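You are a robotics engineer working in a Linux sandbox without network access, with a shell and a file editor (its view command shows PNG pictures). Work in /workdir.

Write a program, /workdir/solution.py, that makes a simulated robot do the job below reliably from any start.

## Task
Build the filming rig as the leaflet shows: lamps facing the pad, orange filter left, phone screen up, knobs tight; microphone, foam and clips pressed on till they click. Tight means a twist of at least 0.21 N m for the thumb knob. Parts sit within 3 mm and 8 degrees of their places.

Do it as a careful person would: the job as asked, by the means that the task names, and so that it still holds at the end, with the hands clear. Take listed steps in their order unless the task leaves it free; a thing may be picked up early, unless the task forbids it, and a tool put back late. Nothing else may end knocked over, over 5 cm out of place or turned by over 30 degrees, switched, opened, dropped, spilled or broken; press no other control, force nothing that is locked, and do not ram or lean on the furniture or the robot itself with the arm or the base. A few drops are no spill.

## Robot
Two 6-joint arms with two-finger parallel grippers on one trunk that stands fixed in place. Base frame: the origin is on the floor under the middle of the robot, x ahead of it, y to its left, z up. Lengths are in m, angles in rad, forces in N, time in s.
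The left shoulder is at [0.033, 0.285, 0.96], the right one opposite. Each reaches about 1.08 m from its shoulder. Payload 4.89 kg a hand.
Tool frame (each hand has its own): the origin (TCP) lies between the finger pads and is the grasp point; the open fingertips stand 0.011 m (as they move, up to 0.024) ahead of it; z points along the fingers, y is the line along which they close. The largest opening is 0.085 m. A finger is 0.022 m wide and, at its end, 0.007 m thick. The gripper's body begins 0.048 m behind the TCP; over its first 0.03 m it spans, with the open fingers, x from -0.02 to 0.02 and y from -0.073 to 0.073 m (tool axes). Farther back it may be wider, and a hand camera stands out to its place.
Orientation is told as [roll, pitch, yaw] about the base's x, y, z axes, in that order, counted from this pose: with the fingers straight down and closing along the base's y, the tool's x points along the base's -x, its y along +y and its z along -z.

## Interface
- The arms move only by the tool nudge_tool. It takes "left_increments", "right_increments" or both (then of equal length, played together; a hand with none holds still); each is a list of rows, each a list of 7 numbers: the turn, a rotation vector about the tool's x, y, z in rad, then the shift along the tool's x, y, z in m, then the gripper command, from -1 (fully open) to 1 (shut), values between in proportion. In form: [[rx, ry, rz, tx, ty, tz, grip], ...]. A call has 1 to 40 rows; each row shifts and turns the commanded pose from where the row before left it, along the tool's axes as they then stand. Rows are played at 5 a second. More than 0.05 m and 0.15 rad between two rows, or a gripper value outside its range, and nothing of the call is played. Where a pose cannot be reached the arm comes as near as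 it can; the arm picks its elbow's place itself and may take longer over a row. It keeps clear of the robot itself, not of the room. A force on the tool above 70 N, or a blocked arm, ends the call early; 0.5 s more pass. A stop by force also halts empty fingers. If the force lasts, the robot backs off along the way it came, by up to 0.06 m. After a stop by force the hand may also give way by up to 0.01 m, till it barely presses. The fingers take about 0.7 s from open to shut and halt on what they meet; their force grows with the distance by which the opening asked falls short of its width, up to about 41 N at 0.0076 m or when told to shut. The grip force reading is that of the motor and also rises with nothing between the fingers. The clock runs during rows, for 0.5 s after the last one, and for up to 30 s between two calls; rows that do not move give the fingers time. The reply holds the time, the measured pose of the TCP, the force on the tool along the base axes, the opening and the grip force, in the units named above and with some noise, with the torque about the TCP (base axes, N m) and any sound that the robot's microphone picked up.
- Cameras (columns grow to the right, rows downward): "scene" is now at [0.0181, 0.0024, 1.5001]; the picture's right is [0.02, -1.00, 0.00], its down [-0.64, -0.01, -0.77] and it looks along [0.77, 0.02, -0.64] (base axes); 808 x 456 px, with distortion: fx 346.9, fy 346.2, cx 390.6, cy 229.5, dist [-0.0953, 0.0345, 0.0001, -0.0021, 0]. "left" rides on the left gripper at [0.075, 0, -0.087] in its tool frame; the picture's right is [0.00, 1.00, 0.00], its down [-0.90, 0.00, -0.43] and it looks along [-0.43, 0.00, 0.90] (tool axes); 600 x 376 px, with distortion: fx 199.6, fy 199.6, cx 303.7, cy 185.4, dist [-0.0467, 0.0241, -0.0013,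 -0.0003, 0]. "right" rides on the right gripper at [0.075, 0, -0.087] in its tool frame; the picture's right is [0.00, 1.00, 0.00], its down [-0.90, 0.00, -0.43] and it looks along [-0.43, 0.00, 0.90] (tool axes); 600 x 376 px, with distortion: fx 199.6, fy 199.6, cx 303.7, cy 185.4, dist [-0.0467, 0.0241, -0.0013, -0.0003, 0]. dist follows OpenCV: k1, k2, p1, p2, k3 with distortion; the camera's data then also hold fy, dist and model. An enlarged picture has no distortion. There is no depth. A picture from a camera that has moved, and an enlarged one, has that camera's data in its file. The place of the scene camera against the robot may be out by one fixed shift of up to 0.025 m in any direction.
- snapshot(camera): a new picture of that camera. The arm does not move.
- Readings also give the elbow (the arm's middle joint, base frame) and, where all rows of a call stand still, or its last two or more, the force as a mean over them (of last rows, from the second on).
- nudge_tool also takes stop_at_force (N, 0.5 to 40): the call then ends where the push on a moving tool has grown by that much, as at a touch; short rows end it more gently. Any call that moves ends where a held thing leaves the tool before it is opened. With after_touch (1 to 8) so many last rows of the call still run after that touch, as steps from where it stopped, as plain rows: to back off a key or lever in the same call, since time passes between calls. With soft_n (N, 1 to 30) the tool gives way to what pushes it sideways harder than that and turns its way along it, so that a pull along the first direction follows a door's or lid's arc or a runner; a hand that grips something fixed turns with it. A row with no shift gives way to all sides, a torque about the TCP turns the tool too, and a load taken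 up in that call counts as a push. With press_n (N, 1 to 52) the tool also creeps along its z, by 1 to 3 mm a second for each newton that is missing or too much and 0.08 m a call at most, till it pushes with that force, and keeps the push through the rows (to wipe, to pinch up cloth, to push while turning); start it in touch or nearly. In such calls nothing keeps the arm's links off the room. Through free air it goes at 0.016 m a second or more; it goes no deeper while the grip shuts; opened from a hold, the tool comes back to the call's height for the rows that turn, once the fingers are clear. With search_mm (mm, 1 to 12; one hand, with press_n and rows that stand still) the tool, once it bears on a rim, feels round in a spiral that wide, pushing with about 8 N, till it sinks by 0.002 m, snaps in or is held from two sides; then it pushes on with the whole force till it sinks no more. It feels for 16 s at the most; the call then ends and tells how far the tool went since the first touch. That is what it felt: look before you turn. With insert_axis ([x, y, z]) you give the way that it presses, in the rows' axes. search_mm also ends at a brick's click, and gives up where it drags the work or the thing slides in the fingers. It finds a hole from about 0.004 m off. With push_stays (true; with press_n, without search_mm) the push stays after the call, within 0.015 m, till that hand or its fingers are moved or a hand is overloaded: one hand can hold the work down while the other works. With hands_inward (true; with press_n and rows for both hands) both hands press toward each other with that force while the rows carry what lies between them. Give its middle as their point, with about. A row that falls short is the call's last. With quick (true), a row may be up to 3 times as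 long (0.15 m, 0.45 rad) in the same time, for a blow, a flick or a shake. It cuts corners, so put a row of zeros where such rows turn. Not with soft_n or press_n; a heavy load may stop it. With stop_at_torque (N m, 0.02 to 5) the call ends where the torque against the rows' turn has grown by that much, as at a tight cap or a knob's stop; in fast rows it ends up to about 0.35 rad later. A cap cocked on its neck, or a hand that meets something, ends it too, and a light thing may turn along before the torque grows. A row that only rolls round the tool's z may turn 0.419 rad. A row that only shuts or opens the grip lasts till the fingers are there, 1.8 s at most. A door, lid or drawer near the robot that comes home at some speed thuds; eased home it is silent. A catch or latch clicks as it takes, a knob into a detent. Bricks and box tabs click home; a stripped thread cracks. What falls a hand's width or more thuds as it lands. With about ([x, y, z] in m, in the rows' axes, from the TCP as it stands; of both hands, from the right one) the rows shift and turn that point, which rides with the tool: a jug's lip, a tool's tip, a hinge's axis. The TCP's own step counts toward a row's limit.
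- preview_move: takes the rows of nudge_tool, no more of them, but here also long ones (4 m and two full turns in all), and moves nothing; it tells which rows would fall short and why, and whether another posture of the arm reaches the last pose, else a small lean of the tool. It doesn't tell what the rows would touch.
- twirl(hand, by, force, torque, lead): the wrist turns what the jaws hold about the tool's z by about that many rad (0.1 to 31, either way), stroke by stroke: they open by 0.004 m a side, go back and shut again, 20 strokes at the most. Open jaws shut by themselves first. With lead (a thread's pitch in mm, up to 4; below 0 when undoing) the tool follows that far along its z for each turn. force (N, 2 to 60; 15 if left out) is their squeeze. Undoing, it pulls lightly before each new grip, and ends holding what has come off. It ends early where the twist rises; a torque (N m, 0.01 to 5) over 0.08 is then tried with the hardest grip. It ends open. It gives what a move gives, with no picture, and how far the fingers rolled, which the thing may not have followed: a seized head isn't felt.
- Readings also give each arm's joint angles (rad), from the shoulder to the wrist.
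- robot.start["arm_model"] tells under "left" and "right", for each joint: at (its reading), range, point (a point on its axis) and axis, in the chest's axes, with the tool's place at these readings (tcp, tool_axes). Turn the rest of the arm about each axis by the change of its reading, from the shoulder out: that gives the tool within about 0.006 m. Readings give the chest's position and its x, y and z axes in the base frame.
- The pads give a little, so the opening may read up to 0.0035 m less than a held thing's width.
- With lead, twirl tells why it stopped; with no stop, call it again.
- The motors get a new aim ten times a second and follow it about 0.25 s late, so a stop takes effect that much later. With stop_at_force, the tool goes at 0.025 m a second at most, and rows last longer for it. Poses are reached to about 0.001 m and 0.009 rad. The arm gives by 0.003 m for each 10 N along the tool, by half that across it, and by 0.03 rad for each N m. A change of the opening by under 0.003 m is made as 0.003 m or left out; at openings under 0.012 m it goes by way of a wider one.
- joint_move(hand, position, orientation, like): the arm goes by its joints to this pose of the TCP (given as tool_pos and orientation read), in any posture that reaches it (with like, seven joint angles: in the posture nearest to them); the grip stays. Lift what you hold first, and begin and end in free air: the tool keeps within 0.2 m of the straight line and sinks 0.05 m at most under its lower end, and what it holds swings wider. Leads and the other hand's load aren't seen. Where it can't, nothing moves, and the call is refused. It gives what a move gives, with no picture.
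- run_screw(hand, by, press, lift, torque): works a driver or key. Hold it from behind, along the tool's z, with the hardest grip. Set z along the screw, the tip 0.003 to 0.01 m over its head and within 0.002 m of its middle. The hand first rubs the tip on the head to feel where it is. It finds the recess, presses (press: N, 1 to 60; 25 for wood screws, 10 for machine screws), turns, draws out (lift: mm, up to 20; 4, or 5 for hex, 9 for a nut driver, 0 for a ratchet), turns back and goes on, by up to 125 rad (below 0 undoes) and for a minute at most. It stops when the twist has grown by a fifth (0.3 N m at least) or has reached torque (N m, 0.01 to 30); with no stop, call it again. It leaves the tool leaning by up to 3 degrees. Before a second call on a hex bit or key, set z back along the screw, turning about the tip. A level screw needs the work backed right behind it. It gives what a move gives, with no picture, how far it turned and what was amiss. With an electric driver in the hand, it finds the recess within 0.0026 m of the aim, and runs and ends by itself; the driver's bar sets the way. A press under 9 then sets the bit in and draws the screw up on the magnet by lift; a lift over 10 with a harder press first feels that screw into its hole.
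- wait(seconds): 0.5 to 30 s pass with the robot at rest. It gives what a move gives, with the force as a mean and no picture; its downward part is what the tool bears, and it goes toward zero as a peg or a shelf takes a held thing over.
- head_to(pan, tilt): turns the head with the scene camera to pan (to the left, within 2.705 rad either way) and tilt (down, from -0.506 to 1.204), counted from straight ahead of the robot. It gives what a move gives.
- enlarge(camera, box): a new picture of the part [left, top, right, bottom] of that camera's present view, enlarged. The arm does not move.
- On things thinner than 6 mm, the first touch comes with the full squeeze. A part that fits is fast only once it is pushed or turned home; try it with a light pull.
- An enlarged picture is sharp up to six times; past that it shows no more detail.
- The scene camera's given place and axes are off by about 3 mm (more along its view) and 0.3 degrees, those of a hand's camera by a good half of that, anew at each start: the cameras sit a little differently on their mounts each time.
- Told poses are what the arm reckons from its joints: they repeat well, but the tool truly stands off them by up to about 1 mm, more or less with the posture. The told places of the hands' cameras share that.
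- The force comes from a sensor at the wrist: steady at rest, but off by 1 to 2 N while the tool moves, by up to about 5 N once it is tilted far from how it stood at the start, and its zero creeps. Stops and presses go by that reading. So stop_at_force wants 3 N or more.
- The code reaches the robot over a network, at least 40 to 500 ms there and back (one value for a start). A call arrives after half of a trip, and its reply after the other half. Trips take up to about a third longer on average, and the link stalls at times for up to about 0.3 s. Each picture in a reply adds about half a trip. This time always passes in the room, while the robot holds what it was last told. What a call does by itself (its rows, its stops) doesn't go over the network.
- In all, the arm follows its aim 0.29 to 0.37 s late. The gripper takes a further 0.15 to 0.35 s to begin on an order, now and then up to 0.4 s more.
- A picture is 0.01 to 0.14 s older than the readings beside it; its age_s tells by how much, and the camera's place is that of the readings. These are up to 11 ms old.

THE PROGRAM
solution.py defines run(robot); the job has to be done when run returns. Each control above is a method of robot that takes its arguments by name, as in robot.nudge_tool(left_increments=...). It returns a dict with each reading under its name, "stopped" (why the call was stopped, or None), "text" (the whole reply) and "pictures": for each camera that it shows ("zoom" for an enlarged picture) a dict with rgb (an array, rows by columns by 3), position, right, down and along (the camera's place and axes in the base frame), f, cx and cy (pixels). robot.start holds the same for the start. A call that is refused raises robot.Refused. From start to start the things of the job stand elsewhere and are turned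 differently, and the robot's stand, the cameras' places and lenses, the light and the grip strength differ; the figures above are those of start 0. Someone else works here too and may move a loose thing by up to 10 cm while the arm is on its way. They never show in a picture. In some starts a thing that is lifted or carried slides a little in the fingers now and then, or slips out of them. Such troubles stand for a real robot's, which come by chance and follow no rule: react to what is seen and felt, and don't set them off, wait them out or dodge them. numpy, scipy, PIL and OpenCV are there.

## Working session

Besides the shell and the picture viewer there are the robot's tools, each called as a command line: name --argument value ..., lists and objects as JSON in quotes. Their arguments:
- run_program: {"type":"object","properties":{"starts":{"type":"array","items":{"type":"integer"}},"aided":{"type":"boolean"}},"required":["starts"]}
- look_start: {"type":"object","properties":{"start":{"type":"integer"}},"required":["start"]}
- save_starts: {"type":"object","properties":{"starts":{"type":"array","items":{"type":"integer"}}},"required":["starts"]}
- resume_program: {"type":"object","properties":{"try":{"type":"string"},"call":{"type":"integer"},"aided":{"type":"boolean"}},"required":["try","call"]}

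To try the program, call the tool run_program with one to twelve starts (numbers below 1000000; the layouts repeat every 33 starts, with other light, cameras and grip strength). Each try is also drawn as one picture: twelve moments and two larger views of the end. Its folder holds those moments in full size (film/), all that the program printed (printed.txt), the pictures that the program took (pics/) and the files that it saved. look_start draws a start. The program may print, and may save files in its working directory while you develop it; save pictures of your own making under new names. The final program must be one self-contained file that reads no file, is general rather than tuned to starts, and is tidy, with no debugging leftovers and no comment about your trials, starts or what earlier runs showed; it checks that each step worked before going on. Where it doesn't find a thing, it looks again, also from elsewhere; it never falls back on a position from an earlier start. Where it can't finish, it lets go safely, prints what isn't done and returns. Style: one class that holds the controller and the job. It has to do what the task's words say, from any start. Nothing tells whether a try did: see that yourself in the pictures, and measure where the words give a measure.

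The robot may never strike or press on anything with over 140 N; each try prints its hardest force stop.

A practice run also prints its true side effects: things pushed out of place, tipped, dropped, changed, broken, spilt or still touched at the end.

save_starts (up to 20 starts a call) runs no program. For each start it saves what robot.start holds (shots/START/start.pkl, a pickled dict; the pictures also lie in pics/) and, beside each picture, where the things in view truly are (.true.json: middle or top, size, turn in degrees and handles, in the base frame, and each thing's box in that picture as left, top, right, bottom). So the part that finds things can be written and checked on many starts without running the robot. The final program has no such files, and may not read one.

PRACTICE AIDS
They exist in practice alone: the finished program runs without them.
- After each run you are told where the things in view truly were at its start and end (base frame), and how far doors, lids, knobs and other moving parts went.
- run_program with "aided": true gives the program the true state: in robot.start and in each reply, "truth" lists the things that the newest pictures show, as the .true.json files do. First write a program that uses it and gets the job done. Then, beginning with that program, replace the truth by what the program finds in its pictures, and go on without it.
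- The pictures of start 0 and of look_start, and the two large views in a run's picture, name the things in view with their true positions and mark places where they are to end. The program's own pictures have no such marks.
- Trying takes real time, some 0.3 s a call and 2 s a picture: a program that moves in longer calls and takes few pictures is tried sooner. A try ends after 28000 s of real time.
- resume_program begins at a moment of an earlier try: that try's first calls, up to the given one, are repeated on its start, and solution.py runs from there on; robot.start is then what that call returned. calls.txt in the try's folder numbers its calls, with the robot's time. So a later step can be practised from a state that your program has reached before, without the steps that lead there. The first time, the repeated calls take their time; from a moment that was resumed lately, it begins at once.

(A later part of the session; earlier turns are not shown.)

```bash
cd /workdir && cat src/f_kinds.py src/e_find.py
```

```text
# ---------------------------------------------------------------- kinds of parts and ways to hold them

ROUND = 18
APPROACH, LIFT, HOVER = 0.045, 0.03, 0.006
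REGRIP = 1.0
CLICKING = ("microphone", "foam", "clip")
KNOB_RIM, KNOB_GAP, STROKE_STEP = 12.5 * MM * Z, 0.044, np.radians(7.5)
THREAD, LEAD, TIGHT = 39.0, 0.19 * MM, 0.31


def like_turns(turns):
    return np.array([pose(turn=rot(Z * 2 * np.pi * k / turns)) for k in range(turns)])


def make_grips(shape, axis, width, centres, turns):
    """Tool poses on a part for jaws that close along that axis, for each of its like turns; with what each costs.

    A grip is the better the more of the pads it uses and the nearer they are to the part's middle.
    """
    width *= MM
    tip = tip_reach(width)
    ahead = -Z if axis is not Z else -X
    signs = (1, -1) if turns % 2 or axis is Z else (1,)
    poses = np.array([pose(np.array(centre) * MM + turn @ [aside * MM, 0, overlap * MM - tip], turn)
                      for sign in signs for tilt in np.radians(np.arange(0, 360, 15))
                      for turn in [rot(axis * tilt) @ np.c_[np.cross(sign * axis, ahead), sign * axis, ahead]]
                      for centre in centres for aside in (-6, 0, 6) for overlap in (-1, 0.5, 2, 3.5, 5, 7, 10, 14)])
    pad = np.array([(x * MM, 0, tip - back * MM) for x in range(-9, 10, 3) for back in range(1, 32, 3)])
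    touching = np.all([gap_to(shape, np.eye(4), place(poses, pad + side * (width / 2 - 0.7 * MM) * Y), 0.0, MM) < 0
                       for side in (-1, 1)], 0)
    count = np.maximum(touching.sum(1), 1)
    lever = np.sum(place(poses, pad) * touching[..., None], 1) / count[:, None] - shape.middle
    cost = 2 / np.sqrt(count) + np.linalg.norm(lever * [30, 30, 2], axis=1)
    poses, cost = poses[count > 3], cost[count > 3]
    balls = hand_balls(min(width + 4 * MM, FULL_OPEN))
    gaps = gap_to(shape, np.eye(4), place(poses, balls[:, :3]), balls[:, 3], 6 * MM)
    free = (gaps[:, :FINGER_BALLS].min(1) > MM) & (gaps[:, FINGER_BALLS:].min(1) > 2 * MM)
    return like_turns(turns)[:, None] @ poses[free], np.full(free.sum(), width), cost[free]


def part_kinds():
    """What there is to know of each kind of part.

    count: how many there are; turns: how many turns about z look alike; tones: what gives it away;
    ups: which sides may lie upward; stands: which of them it can be put down with;
    jaws: the axes, widths and points by which it can be held.
    """
    def column(*heights):
        return [(0, 0, z) for z in heights]

    sockets = [(s * SOCKET_AT[0], SOCKET_AT[1], 28) for s in (-1, 1)]
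    gel = [(X, 3.1, column(46)), (Y, 34.9, column(46))]
    table = {
        "base": (1, 1, ["slate"], [Z], [], [(X, 31.7, sockets), (Y, 31.7, sockets)]),
        "bridge": (1, 2, ["red"], [Z, -Z], [Z], [(Y, 62.8, column(4)), (Y, 10.4, [(0, -26.2, 4), (0, 26.2, 4)])]),
        "phone": (1, 2, ["black"], [Z], [Z], [(Y, 56, [(x, 0, 4.5) for x in (-28, 0, 28)])]),
        "pad": (1, 2, ["red"], [Z], [Z], [(X, 58.2, [(0, y, 8) for y in (-28, 0, 28)])]),
        "orange filter": (1, 2, ["orange"], [Z, X], [], gel),
        "blue filter": (1, 2, ["blue"], [Z, X], [], gel),
        "upright": (2, 4, [], [Z, X], [X], [(X, 19.7, column(80, 135))]),
        "microphone": (1, ROUND, ["black"], [Z, X], [], [(X, 17.8, column(55))]),
        "clip": (2, 2, ["yellow"], [Z, -Z, X], [Z, X], [(Y, 71, column(10)), (X, 16, column(16)), (Z, 3.8, column(16.1))]),
        "foam": (1, ROUND, ["red"], [Z, -Z, X], [Z, X], [(X, 30, column(15))]),
        "battery": (2, 2, ["green"], [Z, -Z, X, Y], [Z, X, Y],
                    [(X, 10.8, column(19, 32)), (Y, 26.7, column(19, 32)), (Z, 37.8, column(18.9))]),
        "lamp": (2, 1, ["hole", "dark", "yellow"], [Z, -Z, X, -X, Y, -Y], [Z, X],
                 [(Y, 39.7, [(-3, 0, 25), (-3, 0, 38)]), (X, 32.3, [(0.15, -14, 36), (0.15, 14, 36)])]),
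        "knob": (2, ROUND, ["hole", "dark"], [Z, -Z, X], [Z, X], [(X, 31.8, column(12.5))]),
    }
    grounds = {"base": [TABLE], "bridge": [TABLE, MAT, MAT + 0.01], "phone": [TABLE, MAT, MAT + 0.008]}
    shapes, kinds = part_shapes(), {}
    for name, (count, turns, tones, ups, stands, jaws) in table.items():
        grips, widths, costs = zip(*[make_grips(shapes[name], *jaw, turns) for jaw in jaws])
        kinds[name] = Record(name=name, shape=shapes[name], count=count, turns=turns, tones=tones, ups=ups, stands=stands,
                             grounds=grounds.get(name, [TABLE, MAT]), grips=np.concatenate(grips, 1),
                             widths=np.concatenate(widths), costs=np.concatenate(costs))
    return kinds


def leaflet_steps():
    """The leaflet's steps; each is a list of places that may be filled in any order.

    A place has the kind of its part, the place that it is built on, its pose there,
    and the way from that pose to where the part is free.
    """
    def spot(name, kind, host, at, way, yaw=0):
        return Record(name=name, kind=kind, host=host, at=pose(np.array(at) * MM, rot(Z * yaw)), way=np.array(way) * MM,
                      slack=5 * MM if kind in CLICKING else 2 * MM, posts=[], part=None, fast=False)

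    sides = SIDE.items()
    base = spot("base", "base", None, (0, 0, 0), (0, 0, 0))
    microphone = spot("microphone", "microphone", base, (*RING_AT, 10), (0, 0, 15))
    lamps = [spot(f"{side} lamp", "lamp", base, (s * SHOE_AT[0], SHOE_AT[1], 8.4), (0, -24, 0), np.pi * (s > 0)) for side, s in sides]
    uprights = [spot(f"{side} upright", "upright", base, (s * SOCKET_AT[0], SOCKET_AT[1], 9.8), (0, 0, 29.7)) for side, s in sides]
    bridge = spot("bridge", "bridge", base, (0, SOCKET_AT[1], 160), (0, 0, 21.5))
    bridge.posts = uprights
    return [[base], [spot("pad", "pad", base, (*PAD_AT, 9), (0, 0, 3))], [microphone],
            [spot("foam", "foam", microphone, (0, 0, 70), (0, 0, 18))], lamps,
            [spot(f"{side} battery", "battery", lamp, (-6, 0, 26), (0, 0, 23)) for side, lamp in zip(SIDE, lamps)],
            [spot(kind, kind, lamp, (12.15, 0, 12), (0, 0, 37)) for kind, lamp in zip(("orange filter", "blue filter"), lamps)],
            uprights, [bridge],
            [spot(f"{side} knob", "knob", upright, (0, 0, 165.2), (0, 0, 7)) for side, upright in zip(SIDE, uprights)],
            [spot("phone", "phone", bridge, (0, 0, 6), (0, 0, 6.3))],
            [spot(f"{side} clip", "clip", bridge, (40 * s, 0, 3), (0, 0, 12.5)) for side, s in sides]]


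def part_balls(shape, hold):
    """Small balls on a part's edges and skin, in the frame that the part has this pose in."""
    points = np.vstack([shape.edge[::len(shape.edge) // 70 + 1], shape.skin[::len(shape.skin) // 50 + 1]])
    return np.c_[place(hold, points), np.zeros(len(points))]


def ease(hand, kind, T, ways):
    """What each grip on a part at that pose costs that hand, as far as reach and tilt tell; the hand must also go these ways."""
    tools = T @ kind.grips
    costs = np.full(tools.shape[:2], np.inf)
    upper = tools[..., 2, 2] < -0.3
    room = np.min([reach_room(hand, shifted(tools[upper], way)) for way in ways], 0)
    tilt = np.arccos(np.clip(-tools[upper][:, 2, 2], -1, 1))
    costs[upper] = np.where(room > 0.002, 0.7 * tilt ** 2 + 0.3 * np.clip(1 - room / 0.025, 0, 1), np.inf)
    return costs + kind.costs / 2


def headroom(kind, T):
    """No cost for the grips that keep the hand above the ground that a part at that pose lies on; else no end of it."""
    tools, ground = T @ kind.grips, place(T, kind.shape.corners)[:, 2].min()
    costs = np.zeros(tools.shape[:2])
    for width in np.unique(kind.widths):
        balls, rows = hand_balls(width), tools[:, kind.widths == width, 2]
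        lowest = (rows[..., :3] @ balls[:, :3].T - balls[:, 3]).min(-1) + rows[..., 3]
        costs[:, kind.widths == width] = np.where(lowest > ground + 0.9 * MM, 0, np.inf)
    return costs


def cheapest(costs, extra, goal):
    """The cheapest chain of moves from state 0 to the goal state, given the costs by hand, state and grip.

    Gives its cost and its moves as (hand, grip, from, to).
    """
    left = np.where(np.arange(costs.shape[1]) == goal, 0, np.inf)
    for _ in range(3):
        held = (costs + left[:, None]).min(1)
        left = np.minimum(left, (costs + held[:, None]).min((0, 2)) + extra)
    moves, state = [], 0
    while state != goal and left[0] < np.inf:
        hand, grip = np.unravel_index((costs[:, state] + (costs + left[:, None]).min(1)).argmin(), costs[:, 0].shape)
        moves.append((hand, grip, state, (costs[hand, :, grip] + left).argmin()))
        state = moves[-1][3]
    return left[0], moves


# ---------------------------------------------------------------- finding things

EDGE_WORTH = 10 * MM


def aspect(shape, sight):
    """Evenly drawn samples of the skin and the edges that show from that side, and what each kind adds up to."""
    if sight not in shape.aspects:
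        toward = unit(np.array(sight, float))
        front1, front2 = shape.face1 @ toward, shape.face2 @ toward
        outline = (front1 * front2 < 0) | shape.sharp & (np.maximum(front1, front2) > 0.02)
        lengths = shape.pitch * shape.weight * outline * np.linalg.norm(np.cross(shape.tangent, toward), axis=1)
        areas = (1.5 * shape.pitch) ** 2 * np.maximum(shape.skin_normal @ toward, 0)
        drawn = []
        for points, weights in ((shape.skin, areas), (shape.probe, EDGE_WORTH * lengths)):
            front = np.flatnonzero(weights)
            weights[front[hidden(shape, points[front], shape.middle + toward)]] = 0
            drawn += [np.searchsorted(np.cumsum(weights), (0.3 + 0.618034 * np.arange(250)) % 1 * weights.sum()), weights.sum()]
        shape.aspects[sight] = drawn
    return shape.aspects[sight]


def evidence(shape, poses, views, samples=250):
    """How much of the pictures each pose of the shape accounts for, and the most that it could.

    Matching tones count by their area and matching edges by their length.
    """
    gained, possible, seen = np.zeros((3, len(poses)))
    middles = place(poses, shape.middle)
    for view in views:
        pixels, depth = project(view, middles)
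        near = np.flatnonzero(in_frame(view, pixels, -0.6 * view.f * shape.radius / depth[:, None]))
        local = (inv(view.pose) @ poses[near]).astype(np.float32)
        sights = (6 * unit(inv(local)[:, :3, 3] - shape.middle)).round().astype(int)
        _, first, groups = np.unique(sights @ [1, 16, 256], return_index=True, return_inverse=True)
        for group, sight in enumerate(sights[first]):
            members = groups == group
            skin, area, edge, length = aspect(shape, tuple(sight))
            skin, edge = skin[:samples // 2], edge[:samples]
            turn, count = local[members, :3, :3].transpose(1, 0, 2), len(skin)
            x, y, z = turn @ np.vstack([shape.skin[skin], shape.edge[edge]]).T.astype(np.float32) + local[members, :3, 3].T[..., None]
            x, y = x / np.maximum(z, 0.01), y / np.maximum(z, 0.01)
            column, row = ((view.f * u + (float(middle) + 0.5)).astype(np.int32) for u, middle in zip((x, y), view.centre))
            height, width = view.free.shape
            shown = (column > 0) & (column < width) & (row > 0) & (row < height)
            cells = (row * width + column) * shown
            free = view.free.take(cells) & shown
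            dx, dy, dz = turn @ shape.tangent[edge].T.astype(np.float32)
            dx, dy = dx - x[:, count:] * dz, dy - y[:, count:] * dz
            grain = view.grain.reshape(-1, 2).take(cells[:, count:], 0)
            aligned = (grain[..., 0] * (dx * dx - dy * dy) + grain[..., 1] * 2 * dx * dy) / (dx * dx + dy * dy + 1e-6)
            tones = view.tones.take(cells[:, :count] * len(TONES) + shape.skin_tone[skin])
            gained[near[members]] += (area / 50 * np.mean(tones * free[:, :count], 1)
                                      + length * np.mean((aligned - 0.2) * free[:, count:], 1))
            possible[near[members]] += area * shown[:, :count].mean(1) + 0.8 * length * shown[:, count:].mean(1)
            seen[near[members]] += shown.mean(1)
    return gained / (seen + 0.3), possible / (seen + 0.3)


def sampled(views, maps, points):
    """The mean of the views' maps at the points; zero where no view shows them."""
    total, seen = np.zeros((2,) + points.shape[:-1], np.float32)
    for view, values in zip(views, maps):
        pixels = project(view, points)[0]
        shown = in_frame(view, pixels)
        column, row = pixels[shown].round().astype(int).T
        total[shown] += values[row, column]
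        seen += shown
    return total / np.maximum(seen, 1)


def likely_spots(views, tone, size, area, count):
    """Places within the area (lowest and highest x, y) where the views show a patch of that tone and size."""
    cell = 2.5 * MM
    grid = np.stack(np.meshgrid(np.arange(area[0][0], area[1][0], cell), np.arange(area[0][1], area[1][1], cell),
                                [MAT + 0.015], indexing="ij"), -1)[:, :, 0]
    total = sampled(views, [np.maximum(view.tones[..., TONES.index(tone)], 0) / 50 * view.free for view in views], grid)
    total = cv2.GaussianBlur(total, (0, 0), 0.4 * size / cell)
    spots, least = [], max(0.15 * total.max(), 0.002)
    while len(spots) < count and total.max() > least:
        spots.append(grid[np.unravel_index(total.argmax(), total.shape)])
        total[np.linalg.norm(grid - spots[-1], axis=-1) < size] = 0
    return spots


def wood_border(views, poses, wood, other):
    """How well each pose puts the one row of points on bare wood and their partners on something cooler."""
    warmth = sampled(views, [np.log(view.soft[..., 0] / view.soft[..., 2]) for view in views], place(poses, np.vstack([wood, other])))
    return np.clip(warmth[..., :len(wood)] - warmth[..., len(wood):], -0.05, 0.2).mean(-1)


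def tray_pose(views, middle):
    """The pose of the tray of felt that lies somewhere around that middle."""
    border = np.array([p for a in np.linspace(-0.9, 0.9, 6) for s in (-1, 1) for p in ((a, s, 1), (s, a, 1))])
    felt = np.array([0.15, 0.135, 0.008])
    for step, (rows, columns), turn in ((0.008, (15, 21), 0.04), (0.003, (5, 5), 0.015)):
        offsets = step * np.array(list(product(range(-rows, rows + 1), range(-columns, columns + 1), [0])))
        poses = np.concatenate([shifted(np.tile(pose(middle, rot(yaw * Z)), (len(offsets), 1, 1)), offsets)
                                for yaw in np.arange(-0.16, 0.17, turn)])
        best = poses[wood_border(views, poses, border * (felt + [step, step, 0]), border * (felt - [step, step, 0])).argmax()]
        middle = best[:3, 3]
    return best


def leaflet_pose(views, middle):
    """Where the wood behind the trays gives way to the white foot of the leaflet, or else to what was not seen."""
    poses = np.array([pose(middle + x * X, rot(yaw * Z)) for x in np.arange(0.19, 0.36, 0.004) for yaw in np.arange(-0.26, 0.27, 0.02)])
    foot = np.arange(-0.13, 0.13, 0.004)[:, None] * Y
    return poses[wood_border(views, poses, foot - 0.005 * X, foot + 0.003 * X).argmax()]


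def relief(things):
    """A function that gives the height of the table, or of these things on it, under points."""
    def cells(points):
        return np.clip(((points[..., :2] - [0.4, -0.8]) / (2.5 * MM)).astype(np.int32), 0, 639)

    heights = np.full((640, 640), TABLE, np.float32)
    for points in sorted((place(thing.pose, solid) for thing in things for solid in thing.shape.solids), key=lambda p: p[:, 2].max()):
        cv2.fillConvexPoly(heights, cv2.convexHull(cells(points)), points[:, 2].max())
    heights = cv2.erode(heights, np.ones((3, 3))).T
    return lambda points: heights[tuple(np.moveaxis(cells(points), -1, 0))]


def resting(shape, turns, spots, ground):
    """Poses with these rotations that have their middles over the spots and rest at that height or on that relief."""
    poses = np.tile(np.eye(4), (len(turns), 1, 1))
    poses[:, :3, :3] = turns
    poses[:, :2, 3] = (np.asarray(spots)[..., :3] - turns @ shape.middle)[:, :2]
    if callable(ground):
        points = place(poses, shape.edge[::len(shape.edge) // 90 + 1])
        poses[:, 2, 3] = (ground(points) - points[..., 2]).max(1)
    else:
        poses[:, 2, 3] = ground - (turns[:, 2] @ shape.corners.T).min(1)
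    return poses


def ways_to_lie(ups, turns, step):
    """Rotations that bring one of these directions of a shape upward, at every step of the compass that looks different."""
    return np.array([rot(Z * np.radians(yaw)) @ turn_onto(up, Z)
                     for up in ups for yaw in range(0, 360 // turns if up[2] else 360, step)])


def scatter(shape, poses, steps):
    """The poses, each shifted to every point of a level grid."""
    offsets = max(3 * MM, shape.radius / 15) * np.array([(x, y, 0) for x, y in product(range(-steps, steps + 1), repeat=2)
                                                         if x * x + y * y <= steps * (steps + 1)])
    return shifted(np.repeat(poses[:, None], len(offsets), 1), offsets).reshape(-1, 4, 4)


def distinct(shape, poses, scores, count, apart=None):
    """The best poses, of which no two are alike."""
    marks = place(poses, shape.middle + shape.radius * np.eye(3))
    scores, chosen = scores.copy(), []
    while len(chosen) < count and scores.max() > -np.inf:
        chosen.append(scores.argmax())
        scores[np.abs(marks - marks[chosen[-1]]).max((1, 2)) < (apart or 0.3 * shape.radius)] = -np.inf
    return poses[chosen]


def climb(shape, poses, views, lean, grounds):
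    """Picks the best of many guesses and improves them by random trial, resting at one of these heights or on a relief; gives the best few."""
    random = np.random.default_rng(1)
    scores = np.concatenate([worth(shape, part, views, 40) for part in np.array_split(poses, len(poses) // 20000 + 1)])
    best = np.argsort(-scores)[:3000]
    poses = distinct(shape, poses[best], scores[best], 80)
    stride = max(2.5 * MM, shape.radius / 20)
    for scale, count in ((1, 50), (1, 30), (0.7, 20), (0.5, 15), (0.35, 6), (0.2, 6)):
        tries = 2400 // max(len(poses), 20)
        trial = np.repeat(poses, tries, 0)
        moves = random.normal(size=(len(trial), 6)) * scale * [stride, stride, 0, lean, lean, stride / shape.radius]
        trial = resting(shape, rot(moves[:, 3:]) @ trial[:, :3, :3], place(trial, shape.middle) + moves[:, :3],
                        grounds if callable(grounds) else random.choice(grounds, len(trial))).reshape(-1, tries, 4, 4)
        trial[:, 0] = poses
        scores = worth(shape, trial.reshape(-1, 4, 4), views, 90).reshape(-1, tries)
        poses = distinct(shape, trial[np.arange(len(poses)), scores.argmax(1)], scores.max(1), count)
    return poses


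def worth(shape, poses, views, samples=250):
    """The evidence for each pose beyond what any background gives."""
    gained, possible = evidence(shape, poses, views, samples)
    return gained - 0.1 * possible


def showing(views, shape, T):
    """The views that show most of the shape at that pose."""
    shares = [in_frame(view, project(view, place(T, shape.edge[::5]))[0]).mean() for view in views]
    return [views[k] for k in np.argsort(shares)[::-1][:4] if shares[k] > 0.3 * max(shares)]


def laid_flat(shape, T, ups):
    """The nearest pose with one of these sides straight up, set on the table or a tray if it is that near."""
    up = max((T[:3, :3] @ way for way in ups), key=lambda way: way[2])
    turn = turn_onto(up, Z) @ T[:3, :3]
    T = pose(place(T, shape.middle) - turn @ shape.middle, turn)
    lifts = np.array([TABLE, MAT]) - place(T, shape.corners)[:, 2].min()
    lift = lifts[np.abs(lifts).argmin()]
    return shifted(T, lift * Z * (abs(lift) < 4 * MM))


def best_fit(shape, guesses, views, ups, lean, grounds):
    """The pose that the views bear out best, starting from the guesses; with its merit."""
    fits = [(guesses[0], 0.0)]
    for T in climb(shape, guesses, views, lean, grounds):
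        near = showing(views, shape, T)
        leaning, support = refine(shape, T, near, [0.002, 0.002, 0.003 if callable(grounds) else 0.001] + [0.5 * lean + 0.003] * 2 + [0.05])
        fits.append((leaning, merit(shape, leaning, near, support)))
        flat, support = refine(shape, laid_flat(shape, leaning, ups), near, [0.002, 0.002, 0.0005, 1e-4, 1e-4, 0.05])
        fits.append((flat, 1.1 * merit(shape, flat, near, support)))
    return max(fits, key=lambda fit: fit[1])


def merit(shape, T, views, support):
    """How well a fitted pose does by both tones and sharp edges, from 0 to 1."""
    gained, possible = evidence(shape, T[None], views)
    return np.clip(gained[0] / max(possible[0], 1e-9) + 0.1, 0, 1) ** 0.5 * support


def search(kind, views, spots, steps=5):
    """The best pose of a part of that kind near the spots, and the share of it that the views show."""
    turns = ways_to_lie(kind.ups, kind.turns, 10 if kind.shape.radius > 0.05 else 15)
    guesses = np.concatenate([resting(kind.shape, turns, spot, np.mean(kind.grounds)) for spot in spots])
    guesses = scatter(kind.shape, guesses, steps * (1 + (len(kind.ups) == 1)))
    return best_fit(kind.shape, guesses, views, all_ups(kind), 0.1 * (kind.name != "base"), kind.grounds)


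def rummage(kind, views, spots, spreads, ground):
    """Like search, for a part that may have fallen on other things and lie any way up, about that far from one of the spots."""
    random, turns, guesses = np.random.default_rng(len(spots)), ways_to_lie([Z, -Z, X, -X, Y, -Y], 1, 3), []
    turns = turns[np.abs(turns[:, 2] @ np.array(all_ups(kind)).T).max(1) > 0.9]
    for _ in range(20):
        picks = random.integers(len(spots), size=10000)
        leans = random.normal(size=(len(picks), 3)) * [1, 1, 0] * random.choice([0, 0.15, 0.5], (len(picks), 1))
        middles = np.array(spots)[picks] + random.normal(size=(len(picks), 3)) * np.array(spreads)[picks, None]
        guesses.append(resting(kind.shape, rot(leans) @ random.choice(turns, len(picks)), middles, ground))
    return best_fit(kind.shape, np.concatenate(guesses), views, all_ups(kind), 0.1, ground)


def wander(shape, T, views, frame, spread):
    """The likeliest poses of a part that may have shifted and turned from that pose, by about that spread in the frame's axes."""
    random, best = np.random.default_rng(2), T[None]
    for scales, tries, count in (([0.25, 1], 400 * np.count_nonzero(spread), 12), ([0.25], 120, 6), ([0.08], 120, 3)):
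        moves = random.normal(size=(tries * len(best), 6)) * spread * random.choice(scales, (tries * len(best), 6))
        motions = np.tile(np.eye(4), (len(moves), 1, 1))
        motions[:, :3, :3], motions[:, :3, 3] = rot(moves[:, 3:]), moves[:, :3]
        trial = np.concatenate([best, frame @ motions @ inv(frame) @ np.repeat(best, tries, 0)])
        best = distinct(shape, trial, worth(shape, trial, views, 120), count, 3 * MM)
    return best


def all_ups(kind):
    return [rot(Z * 2 * np.pi * k / kind.turns) @ up for up in kind.ups for k in range(kind.turns)]
```

```bash
cd /workdir && cat src/m_class.py
```

```text
# ---------------------------------------------------------------- the robot and its job

ON_TABLE = [0.004, 0.004, 0.0005, 0.001, 0.001, 0.02]
PARKED = {name: pose((0.4, -0.45 * side, 1.16), DOWN) for name, side in SIDE.items()}
OVERHEAD = {name: pose((0.65, -0.2 * side, 1.15), DOWN) for name, side in SIDE.items()}


class Trouble(Exception):
    """Something did not work out; look tells whether things may lie otherwise than thought."""

    def __init__(self, reason, look=True):
        super().__init__(reason)
        self.look = look


class RigBuilder:
    """Controls the robot and does the job."""

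    def __init__(self, robot):
        self.robot, self.reply = robot, robot.start
        self.kinds, self.models = part_kinds(), fixture_shapes()
        self.things = [Record(kind=kind, shape=kind.shape, pose=None, support=0.0, host=None, hint=None, misses=[], clicked=False)
                       for kind in self.kinds.values() for _ in range(kind.count)]
        self.fixtures, self.decoys, self.hands = [], [], {}
        self.wall, self.steps, self.base = 0.65, leaflet_steps(), None
        self.clicks, self.surveys, self.mishaps, self.stale = 0, 0, 0, True
        for name in SIDE:
            hand = self.hands[name] = Record(name=name, gap=FULL_OPEN, load=None, retreat=[], calibrated=False, lens=robot.start["pictures"][name])
            hand.aim = self.measured(hand)
            hand.mount = hand.told_mount = inv(hand.aim) @ told_pose(hand.lens)

    # ------------------------------------------------------------ moving

    def reading(self, hand, name):
        return np.array(self.reply[f"{hand.name}_{name}"], float)

    def measured(self, hand):
        turn = Rotation.from_euler("xyz", self.reading(hand, "orientation")).as_matrix()
        return pose(self.reading(hand, "tool_pos"), turn @ DOWN)

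    def play(self, hand, poses, rest=2, **options):
        """Sends the hand through the poses and lets it come to rest. Tells whether it went all the way.

        The robot takes rows to four decimals, so each row makes up for the rounding of those before it.
        """
        chain, rows = [hand.aim], []
        for T in poses:
            step = inv(chain[-1]) @ T
            rows.append(np.r_[rotvec(step[:3, :3]), step[:3, 3]].round(4))
            chain.append(chain[-1] @ pose(rows[-1][3:], rot(rows[-1][:3])))
        rows = np.c_[rows + [np.zeros(6)] * rest, np.full(len(rows) + rest, 1 - 2 * hand.gap / FULL_OPEN)]
        for chunk in np.array_split(rows, -(-len(rows) // 40)):
            self.reply = self.robot.nudge_tool(**{hand.name + "_increments": chunk.tolist()}, **options)
            self.clicks += any(sound in str(self.reply.get("heard")) for sound in ("click", "snap"))
            log("   play", hand.name, len(chunk), options, brief(self, hand, chain[-1]))  #D
            stop = self.reply["stopped"] or ("out of reach" if "out of reach" in self.reply["text"] else "")
            if stop:
                break
        here = self.measured(hand)
        if "as far along as the tool got" in stop:
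            way = path(chain[:1] + chain, 0.1 * MM)
            hand.aim = way[np.linalg.norm(inv(here) @ way - np.eye(4), axis=1).dot([0.05, 0.05, 0.05, 1]).argmin()]
        else:
            hand.aim = here if stop or "press_n" in options else chain[-1]
        if "left the tool" in stop and hand.load and len(poses):
            self.play(hand, [], 5)
            self.check_grip(hand)
            raise Trouble("it slipped in the fingers", look=False)
        return not stop and np.linalg.norm(here[:3, 3] - chain[-1][:3, 3]) < 4 * MM

    def reckon(self, hand):
        """In free air, takes up what the aim has strayed from the arm beyond the arm's own scatter."""
        here = self.measured(hand)
        shift, turn = here[:3, 3] - hand.aim[:3, 3], rotvec(here[:3, :3] @ hand.aim[:3, :3].T)
        hand.aim = pose(here[:3, 3] - np.clip(shift, -0.4 * MM, 0.4 * MM), rot(-np.clip(turn, -0.004, 0.004)) @ here[:3, :3])

    def settle(self, hand, goal, back, tip=0 * Z, within=0.2 * MM):
        """Brings the given point of the tool exactly onto the line that leads back from a near goal.

        Each move ends a little off in a way of its own, so it is repeated till one ends well.
        """
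        self.play(hand, line(hand.aim, goal, 0.004), 3)
        self.reckon(hand)
        for number in range(10):
            miss = place(self.measured(hand), tip) - place(goal, tip)
            miss -= unit(back) * (miss @ unit(back))
            log("   settle", 1000 * miss)  #D
            if np.linalg.norm(miss) < within * (1 + 0.1 * number):
                break
            hand.aim = shifted(hand.aim, miss * (0.4 if number else 0.2))
            self.play(hand, [shifted(goal, 1.2 * MM * (unit(back) - unit(miss))), goal], 3)

    def creep(self, hand, goal, force, step):
        """Goes straight to the goal in steps of that length, but stops at a touch. Tells whether it got there."""
        return self.play(hand, line(hand.aim, goal, step), stop_at_force=force)

    def set_gap(self, hand, gap):
        hand.gap = float(np.clip(gap, 0, FULL_OPEN))
        self.play(hand, [], 1)

    def opening(self, hand):
        return float(np.clip(self.reading(hand, "opening"), 0, FULL_OPEN))

    def obstacles(self, without=None):
        return [thing for thing in self.things + self.fixtures
                if thing is not without and thing.pose is not None and not self.holder(thing)]

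    def loose(self):
        return [thing for thing in self.things[1:] if thing.host is None]

    def clearance(self, hand, poses, balls, obstacles=None, far=0.03, passing=False):
        """For each pose, how near the arm and the balls that ride on its tool come to anything, counted up to far.

        In passing the arm may use some of the berth that is given to the wall.
        """
        links = arm_at(hand.name, joints_of(hand.name, poses)[0])[1]
        points = np.concatenate([place(poses, balls[:, :3]), links], 1)
        radii = np.r_[balls[:, 3], np.full(links.shape[1], LINK_RADIUS)]
        gaps = np.minimum((np.minimum(points[..., 2] - TABLE, self.wall + 0.03 * passing - points[..., 1]) - radii).min(1), far)
        lows, highs = (points - radii[:, None]).min(1) - far, (points + radii[:, None]).max(1) + far
        for thing in [self.idle_arm(hand)] + (self.obstacles() if obstacles is None else obstacles):
            corners = place(thing.pose, thing.shape.corners)
            near = (lows < corners.max(0)).all(1) & (highs > corners.min(0)).all(1) & (gaps > -0.005)
            gaps[near] = np.minimum(gaps[near], gap_to(thing.shape, thing.pose, points[near], radii, far).min(1))
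        return gaps

    def idle_arm(self, hand):
        """The room that the other arm takes up while it waits."""
        return Record(shape=self.models["arm"], pose=shifted(PARKED[hand.name], -2 * PARKED[hand.name][1, 3] * Y))

    def outline(self, hand):
        """Balls that cover the hand as it is now, with what it holds."""
        balls = hand_balls(self.opening(hand))
        return np.vstack([balls, part_balls(hand.load.shape, hand.hold)]) if hand.load else balls

    def route(self, hand, goal):
        """A way to the goal that rises, swings over all things and sinks again; None if there is none."""
        balls = self.outline(hand)

        def room(poses):
            return self.clearance(hand, poses, balls, passing=True)

        def ramps(T):
            least = min(room(T[None])[0] - 1.5 * MM, 10 * MM)
            for height in (0, 0.03, 0.07, 0.12, 0.18, 0.26):
                poses = np.concatenate([T[None], line(T, raised(hand.name, T, height), 0.025)]) if height else T[None]
                if room(poses).min() >= least:
                    yield height, poses

        if np.abs(inv(hand.aim) @ goal - np.eye(4)).max() < 0.2:
            straight = np.concatenate([hand.aim[None], line(hand.aim, goal, 0.005)])
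            gaps = room(straight)
            if gaps.min() > min(gaps[0], gaps[-1], 8 * MM) - MM and reach_room(hand.name, straight).min() > 0:
                return line(hand.aim, goal, 0.015)
        pairs = sorted(product(ramps(hand.aim), ramps(goal)), key=lambda pair: pair[0][0] + pair[1][0])
        for stops, ((_, up), (_, down)) in product(([], [OVERHEAD[hand.name]]), pairs):
            stops = [up[-1], *stops, down[-1]]
            across = np.concatenate([up[-1:]] + [swing(hand.name, A, B) for A, B in zip(stops, stops[1:])])
            if (place(across, balls[:, :3])[..., 2] - balls[:, 3]).min() > TABLE + 0.065 and room(across).min() > 0.018:
                return np.concatenate([up[1:], across[1:], down[::-1][1:]])
        return None

    def clear_way(self, hand):
        """Takes the other hand out of this one's way."""
        for other in self.hands.values():
            if other is not hand and np.linalg.norm(other.aim[:3, 3] - PARKED[other.name][:3, 3]) > 0.02:
                self.follow(other, PARKED[other.name])

    def travel(self, hand, goal):
        """Takes the hand to the goal through free air."""
        self.clear_way(hand)
        self.follow(hand, goal)

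    def follow(self, hand, goal):
        way = self.route(hand, goal)
        if way is None:
            raise Trouble("no free way for the arm")
        self.play(hand, way)
        if self.reply["stopped"] or np.linalg.norm(self.measured(hand)[:3, 3] - goal[:3, 3]) > 0.015:
            raise Trouble("the arm was held up on its way")
        self.reckon(hand)

    # ------------------------------------------------------------ looking

    def blockers(self, hand, tool, past_load=True):
        """What is in the way of the hand's camera: fingers, palm and the held part."""
        gap = self.opening(hand)
        found = [(self.models["finger"], tool @ pose((0, side * gap / 2, tip_reach(gap)), rot(Z * np.pi * (side < 0))))
                 for side in (-1, 1)] + [(self.models["palm"], tool)]
        return found + [(hand.load.shape, tool @ hand.hold)] if past_load and hand.load else found

    def window(self, hand, tool, point, radius):
        """The middle and half the size of the part of the camera's picture that shows the surroundings of a point."""
        lens = hand.lens
        seen = place(inv(tool @ hand.mount), point)
        ray = seen[:2] / seen[2]
        middle = lens["f"] * ray * (1 + lens["dist"][0] * (ray @ ray) + lens["dist"][1] * (ray @ ray) ** 2)
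        size = np.array(lens["rgb"].shape[1::-1])
        half = size / 2 * np.clip(2 * lens["f"] * radius / seen[2] / size[1], 0.167, 1)
        return np.clip(middle + [lens["cx"], lens["cy"]], half, size - half), half

    def imagine(self, hand, tool, point, radius):
        """The view, without its picture, that shoot would give from that pose of the tool."""
        lens, (middle, half) = hand.lens, self.window(hand, tool, point, radius)
        zoom = len(lens["rgb"]) / 2 / half[1]
        return Record(rgb=lens["rgb"], pose=tool @ hand.mount, f=zoom * lens["f"], blockers=self.blockers(hand, tool),
                      centre=zoom * ([lens["cx"], lens["cy"]] - middle + half))

    def shoot(self, hand, point, radius, past_load=True):
        """An enlarged picture of the surroundings of a point, from where the hand is."""
        middle, half = self.window(hand, hand.aim, point, radius)
        picture = self.robot.enlarge(camera=hand.name, box=np.r_[middle - half, middle + half].tolist())["pictures"]["zoom"]
        tool = told_pose(picture) @ inv(hand.told_mount)
        view = make_view(picture, tool @ hand.mount, self.blockers(hand, tool, past_load))
        view.tool = tool
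        return view

    def calibrate(self, hand):
        """Finds how the hand's camera really sits, from where it sees the open fingertips."""
        view = self.shoot(hand, place(hand.aim, -0.002 * Z), 0.04)
        view.blockers = []
        T, support = refine(self.models["fingertips"], view.tool, [view], [0.0025] * 3 + [0.004] * 3)
        log("calibrate", hand.name, support, 1000 * (inv(T) @ view.pose - hand.mount)[:3, 3])  #D
        if support > 0.6:
            hand.mount = inv(T) @ view.pose
        return support > 0.6

    def vantages(self, hand, point, distance, sight, upright=0.0):
        """Tool poses from which the camera sees the point along about that sight, best first.

        With upright the picture's long side is kept across the table.
        """
        leans = [rot(np.radians(lean) * rot(Z * np.radians(way)) @ X)
                 for lean in (0, 10, 20, 30, 40, 50) for way in (range(0, 360, 30) if lean else [0])]
        ray = hand.mount[:3, :3] @ unit(np.array([0, -0.33, 1]))
        spins = rot(np.radians(np.arange(0, 360, 20))[:, None] * Z) @ DOWN @ turn_onto(ray, Z)
        poses = np.tile(np.eye(4), (len(leans) * len(spins), 1, 1))
        poses[:, :3, :3] = (np.array(leans)[:, None] @ spins).reshape(-1, 3, 3)
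        sights = poses[:, :3, :3] @ ray
        poses[:, :3, 3] = point - distance * sights - poses[:, :3, :3] @ hand.mount[:3, 3]
        journey = np.abs(joints_of(hand.name, poses)[0] - joints_of(hand.name, hand.aim)[0]).max(1)
        cost = angle(sights, sight) + 0.1 * journey + upright * np.abs(poses[:, 0, 1])
        order = np.argsort(cost)
        poses = poses[order[reach_room(hand.name, poses[order]) > 0.005]]
        for batch in np.array_split(poses, len(poses) // 40 + 1):
            yield from batch[self.clearance(hand, batch, self.outline(hand)) > 0.02]

    def survey(self):
        """Overlapping pictures of the whole working area, each time from other places."""
        views, sight = [], -Z + 0.25 * min(self.surveys, 1) * rot(2.4 * self.surveys * Z) @ X
        self.surveys += 1
        for name, columns in (("right", (-0.44, -0.2, 0.04)), ("left", (0.27, 0.5))):
            hand = self.hands[name]
            for row, x in enumerate((0.66, 0.82, 0.98)):
                for y in columns[::(-1) ** row]:
                    views += self.look(hand, np.array([x, y, TABLE]), 0.14, 0.4, sight, 0.7)
        return views

    def look(self, hand, point, radius, distance, sight, upright=0.0):
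        """A list with a picture of that place, if the hand can get a view of it."""
        for goal in islice(self.vantages(hand, point, distance, sight, upright), 6):
            if self.route(hand, goal) is not None:
                self.travel(hand, goal)
                hand.calibrated = hand.calibrated or self.calibrate(hand)
                return [self.shoot(hand, point, radius)]
        return []

    def find_furniture(self, views):
        """Finds the trays and the leaflet, and from them the table's front edge, the wall and where the holders have their parts."""
        for name, side in SIDE.items():
            shape, T = self.models[name + " tray"], tray_pose(views, np.array([0.83, 0.06 - 0.305 * side, TABLE]))
            T = refine(shape, T, views, [0.002, 0.002, 1e-5, 1e-5, 1e-5, 0.01])[0]
            self.fixtures.append(Record(shape=shape, pose=T))
        left, right = (tray.pose for tray in self.fixtures)
        self.middle = (left[:3, 3] + right[:3, 3]) / 2
        self.front, self.wall = self.middle[0] - 0.195, self.middle[1] + 0.61
        self.fixtures.append(Record(shape=self.models["leaflet"], pose=leaflet_pose(views, self.middle)))
        self.area = self.middle[:2] + [[-0.24, -0.62], [0.28, 0.6]]
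        holders = {"upright": [left @ pose((0.12, -0.1, 0.008)), right @ pose((0.12, 0.1, 0.008))],
                   "microphone": [right @ pose((0.11, -0.09, 0.008))],
                   "orange filter": [left @ pose((-0.035, -0.015, 0.008), rot(Z * np.pi / 2))],
                   "blue filter": [right @ pose((-0.035, 0.015, 0.008), rot(Z * np.pi / 2))]}
        for thing in self.things:
            if thing.kind.name in holders:
                thing.pose = holders[thing.kind.name].pop()

    def mask(self, views, things):
        """Marks what these things and the wall hide in the views; parts may lie on the plates of trays and base."""
        beyond = [np.array(list(product(xs, ys, [0]))) for xs, ys in (((-0.4, 0, 0.4), (0.635, 0.9)), ((-0.5, -0.2), (0.4, 0.9)))]
        for view in views:
            cover(view, beyond, pose(self.middle))
            for thing in things:
                cover(view, thing.shape.solids[int(thing.shape.radius > 0.15):] or thing.shape.solids, thing.pose)

    def take_stock(self):
        """Looks the whole table over and finds the base and all loose parts, the most telling ones first."""
        views = self.survey()
        if not self.fixtures:
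            self.find_furniture(views)
        self.mask(views, self.fixtures)
        self.find_base(views)
        self.check_rig()
        bare = copies(views)
        self.mask(views, [self.base] + [thing for thing in self.things if thing.host])
        doubtful = []
        for thing in [thing for thing in self.loose() if not self.holder(thing)]:
            fit = self.recheck(thing, bare if self.aloft(thing) else views)
            if fit[1] > 0.45:
                self.mask(views, [thing])
            else:
                doubtful.append((thing, fit))
                thing.pose = None
        for thing, (T, score) in doubtful:
            if thing.kind.name == "lamp" and self.surveys == 1:
                for view in views:
                    cover(view, self.base.shape.solids, self.base.pose)
            thing.pose = self.find(thing, views, bare, [] if T is None else [(T, score + 0.21)])
            log("stock", thing.kind.name, "" if thing.pose is None else lying(thing.pose, thing.shape), "" if T is None or thing.pose is None else moved(T, thing.pose, thing.shape))  #D
            self.mask(views, [thing] * (thing.pose is not None))
        show("survey", views, [(t.shape, t.pose) for t in self.obstacles() if hasattr(t, "kind")])  #D
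        self.stale = False

    def recheck(self, thing, views):
        """The pose of a loose part near where it was last seen, and its merit."""
        if thing.pose is None:
            return None, 0.0
        views = showing(views, thing.shape, thing.pose)
        T, support = refine(thing.shape, thing.pose, views, [0.002, 0.002, 0.0005, 0.02, 0.02, 0.03], self.others(thing))
        log("  recheck", thing.kind.name, "%.2f %.2f" % (support, merit(thing.shape, T, views, support)), moved(thing.pose, T, thing.shape))  #D
        return thing.pose, merit(thing.shape, T, views, support)

    def find(self, thing, views, bare, fits):
        """The likeliest pose of a loose part, of the given fits and those that the views suggest; None if there is none.

        The bare views also show what lies on the rig.
        """
        kind, shape = thing.kind, thing.shape

        def score(fit):
            middle = place(fit[0], shape.middle)
            taken = any(np.linalg.norm(place(other.pose, other.shape.middle) - middle) < 0.012 for other in self.obstacles(thing))
            return fit[1] - taken - 0.15 * sum(name == kind.name and np.linalg.norm(point - middle) < 0.015 for name, point in self.decoys)

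        spots = [spot for tone in kind.tones for spot in likely_spots(views, tone, 0.8 * shape.radius, self.area, 4)]
        if spots:
            fits.append(search(kind, views, spots))
        if thing.hint is not None and max(map(score, fits), default=0) < 0.6:
            spots += [spot for tone in kind.tones for spot in likely_spots(bare, tone, 0.8 * shape.radius, thing.hint[:2] + [[-0.1], [0.1]], 2)]
            spreads = [0.005 + 0.3 * shape.radius] * len(spots) + [0.01, 0.03, 0.03, 0.06, 0.06]
            fits += [rummage(kind, bare, spots + 5 * [thing.hint], spreads, ground) for ground in self.reliefs(thing)]
            fits += [self.recheck(Record(**{**vars(thing), "pose": self.seat(spot)[0]}), bare)
                     for spot in self.next_step() if spot.kind == kind.name and spot.part is None]
        log("  shares", np.array([fit[1] for fit in fits]), np.array([score(fit) for fit in fits]))  #D
        return max((fit for fit in fits if score(fit) > 0.2), key=score, default=(None, 0))[0]

    def reliefs(self, thing):
        """What the part may have come to rest on: the low things alone and, if there are any, the high ones too."""
        things = [other for other in self.obstacles(thing) if other is not self.fixtures[2]]
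        low = [other for other in things if other.pose[2, 3] < TABLE + 0.1]
        return [relief(low)] + [relief(things)] * (len(low) < len(things))

    def aloft(self, thing):
        """Whether a loose part was last seen on top of something."""
        return thing.pose is not None and place(thing.pose, thing.shape.corners)[:, 2].min() > MAT + 0.016

    def rig_shape(self):
        """The base with all that is built on it, as one shape."""
        base = self.things[0]
        solids = [(place(inv(base.pose) @ thing.pose, points), tone) for thing in self.things if thing.host
                  for points, tone in zip(thing.shape.solids, thing.shape.tones)]
        return make_shape(list(zip(base.shape.solids, base.shape.tones)) + solids, pitch=4) if solids else base.shape

    def find_base(self, views):
        """Finds the base roughly, with what is built on it."""
        base = self.things[0]
        rig = Record(**{**vars(base.kind), "shape": self.rig_shape()})
        if self.base is None:
            base.pose = search(rig, views, likely_spots(views, "slate", 0.13, self.area, 4) or [self.middle])[0]
        else:
            fits = [refine(rig.shape, guess, views, ON_TABLE)
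                    for guess in (base.pose, search(rig, views, [place(base.pose, rig.shape.middle)], 8)[0])]
            log("rig", np.array([fit[1] for fit in fits]), moved(base.pose, fits[1][0], base.shape))  #D
            self.relocate(base, fits[int(fits[1][1] > fits[0][1] + 0.1)][0])

    def check_rig(self):
        """Takes a close look at the base and what is built on it. Parts that have left their places count as loose again."""
        base, shape, first = self.things[0], self.rig_shape(), self.steps[0][0]
        point = place(base.pose, shape.middle)
        views = self.look_around(self.nearest_hand(point), point, 0.14, 0.23 + shape.high[2], 2, 0.3)
        T, support = refine(shape, base.pose, views, ON_TABLE)
        log("base", support, moved(base.pose, T, base.shape), lying(T, base.shape)); show("base", views, [(shape, T)])  #D
        if support < 0.5:
            raise Trouble("the base can't be found")
        self.relocate(base, T)
        self.base, first.part, first.fast = base, base, True
        for spot in [spot for step in self.steps[1:] for spot in step if spot.part]:
            if any(support.part is None for support in [spot.host] + spot.posts) or not self.confirm(spot.part, spot, views):
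                spot.part.host, spot.part.hint = None, spot.part.pose[:3, 3].copy()
                spot.part, spot.fast = None, False

    def others(self, thing):
        """The things around this one, as they may hide it."""
        return [(other.shape, other.pose) for other in self.obstacles(thing)]

    def look_around(self, hand, point, radius, distance, count, lean=0.45):
        """Pictures of a place from several sides, which change with each mishap."""
        outward = unit((point - SHOULDER * [1, SIDE[hand.name], 1]) * [1, 1, 0])
        views = [view for way in np.linspace(-1.3, 1.3, count) + 0.9 * self.mishaps
                 for view in self.look(hand, point, radius, distance, rot(lean * np.cross(rot(way * Z) @ outward, Z)) @ -Z)]
        if not views:
            raise Trouble("the cameras can't get a view of it")
        return views

    def nearest_hand(self, point):
        return self.hands["left" if point[1] > 0 else "right"]

    def inspect(self, thing):
        """Looks closely at a loose part and finds how it lies."""
        shape, point = thing.shape, place(thing.pose, thing.shape.middle)
        views = self.look_around(self.nearest_hand(point), point, shape.radius + 0.015, max(0.19, 2 * shape.radius + 0.03), 2)

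        def fitted(guess):
            T, support = refine(shape, guess, views, [0.002] * 3 + [0.03] * 3, self.others(thing))
            return merit(shape, T, views, support), support, T

        fits = [fitted(thing.pose)]
        if not self.aloft(thing):
            masked = copies(views)
            self.mask(masked, [other for other in self.obstacles(thing) if other.shape.high[2] < 0.1])
            fits.append(fitted(search(thing.kind, masked, [point], 3)[0]))
        if max(fit[1] for fit in fits) < 0.75:
            fits += [fitted(T) for T in wander(shape, thing.pose, views, pose(point), [0.006] * 3 + [0.2] * 3)]
        if max(fit[1] for fit in fits) < 0.7:
            fits += [fitted(rummage(thing.kind, views, [point], [0.3 * shape.radius], ground)[0]) for ground in self.reliefs(thing)]
        score, thing.support, T = max(fits, key=lambda fit: fit[0])
        log("inspect", thing.kind.name, "support %.2f of" % thing.support, np.array([f[1] for f in fits]), np.array([f[0] for f in fits]), moved(thing.pose, T, shape), lying(T, shape)); show("inspect", views, [(shape, T)])  #D
        if thing.support < 0.5 or score < 0.3:
            self.decoys.append((thing.kind.name, point))
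            thing.pose, thing.hint = None, point
            raise Trouble("it is not where it was")
        thing.pose = T
```

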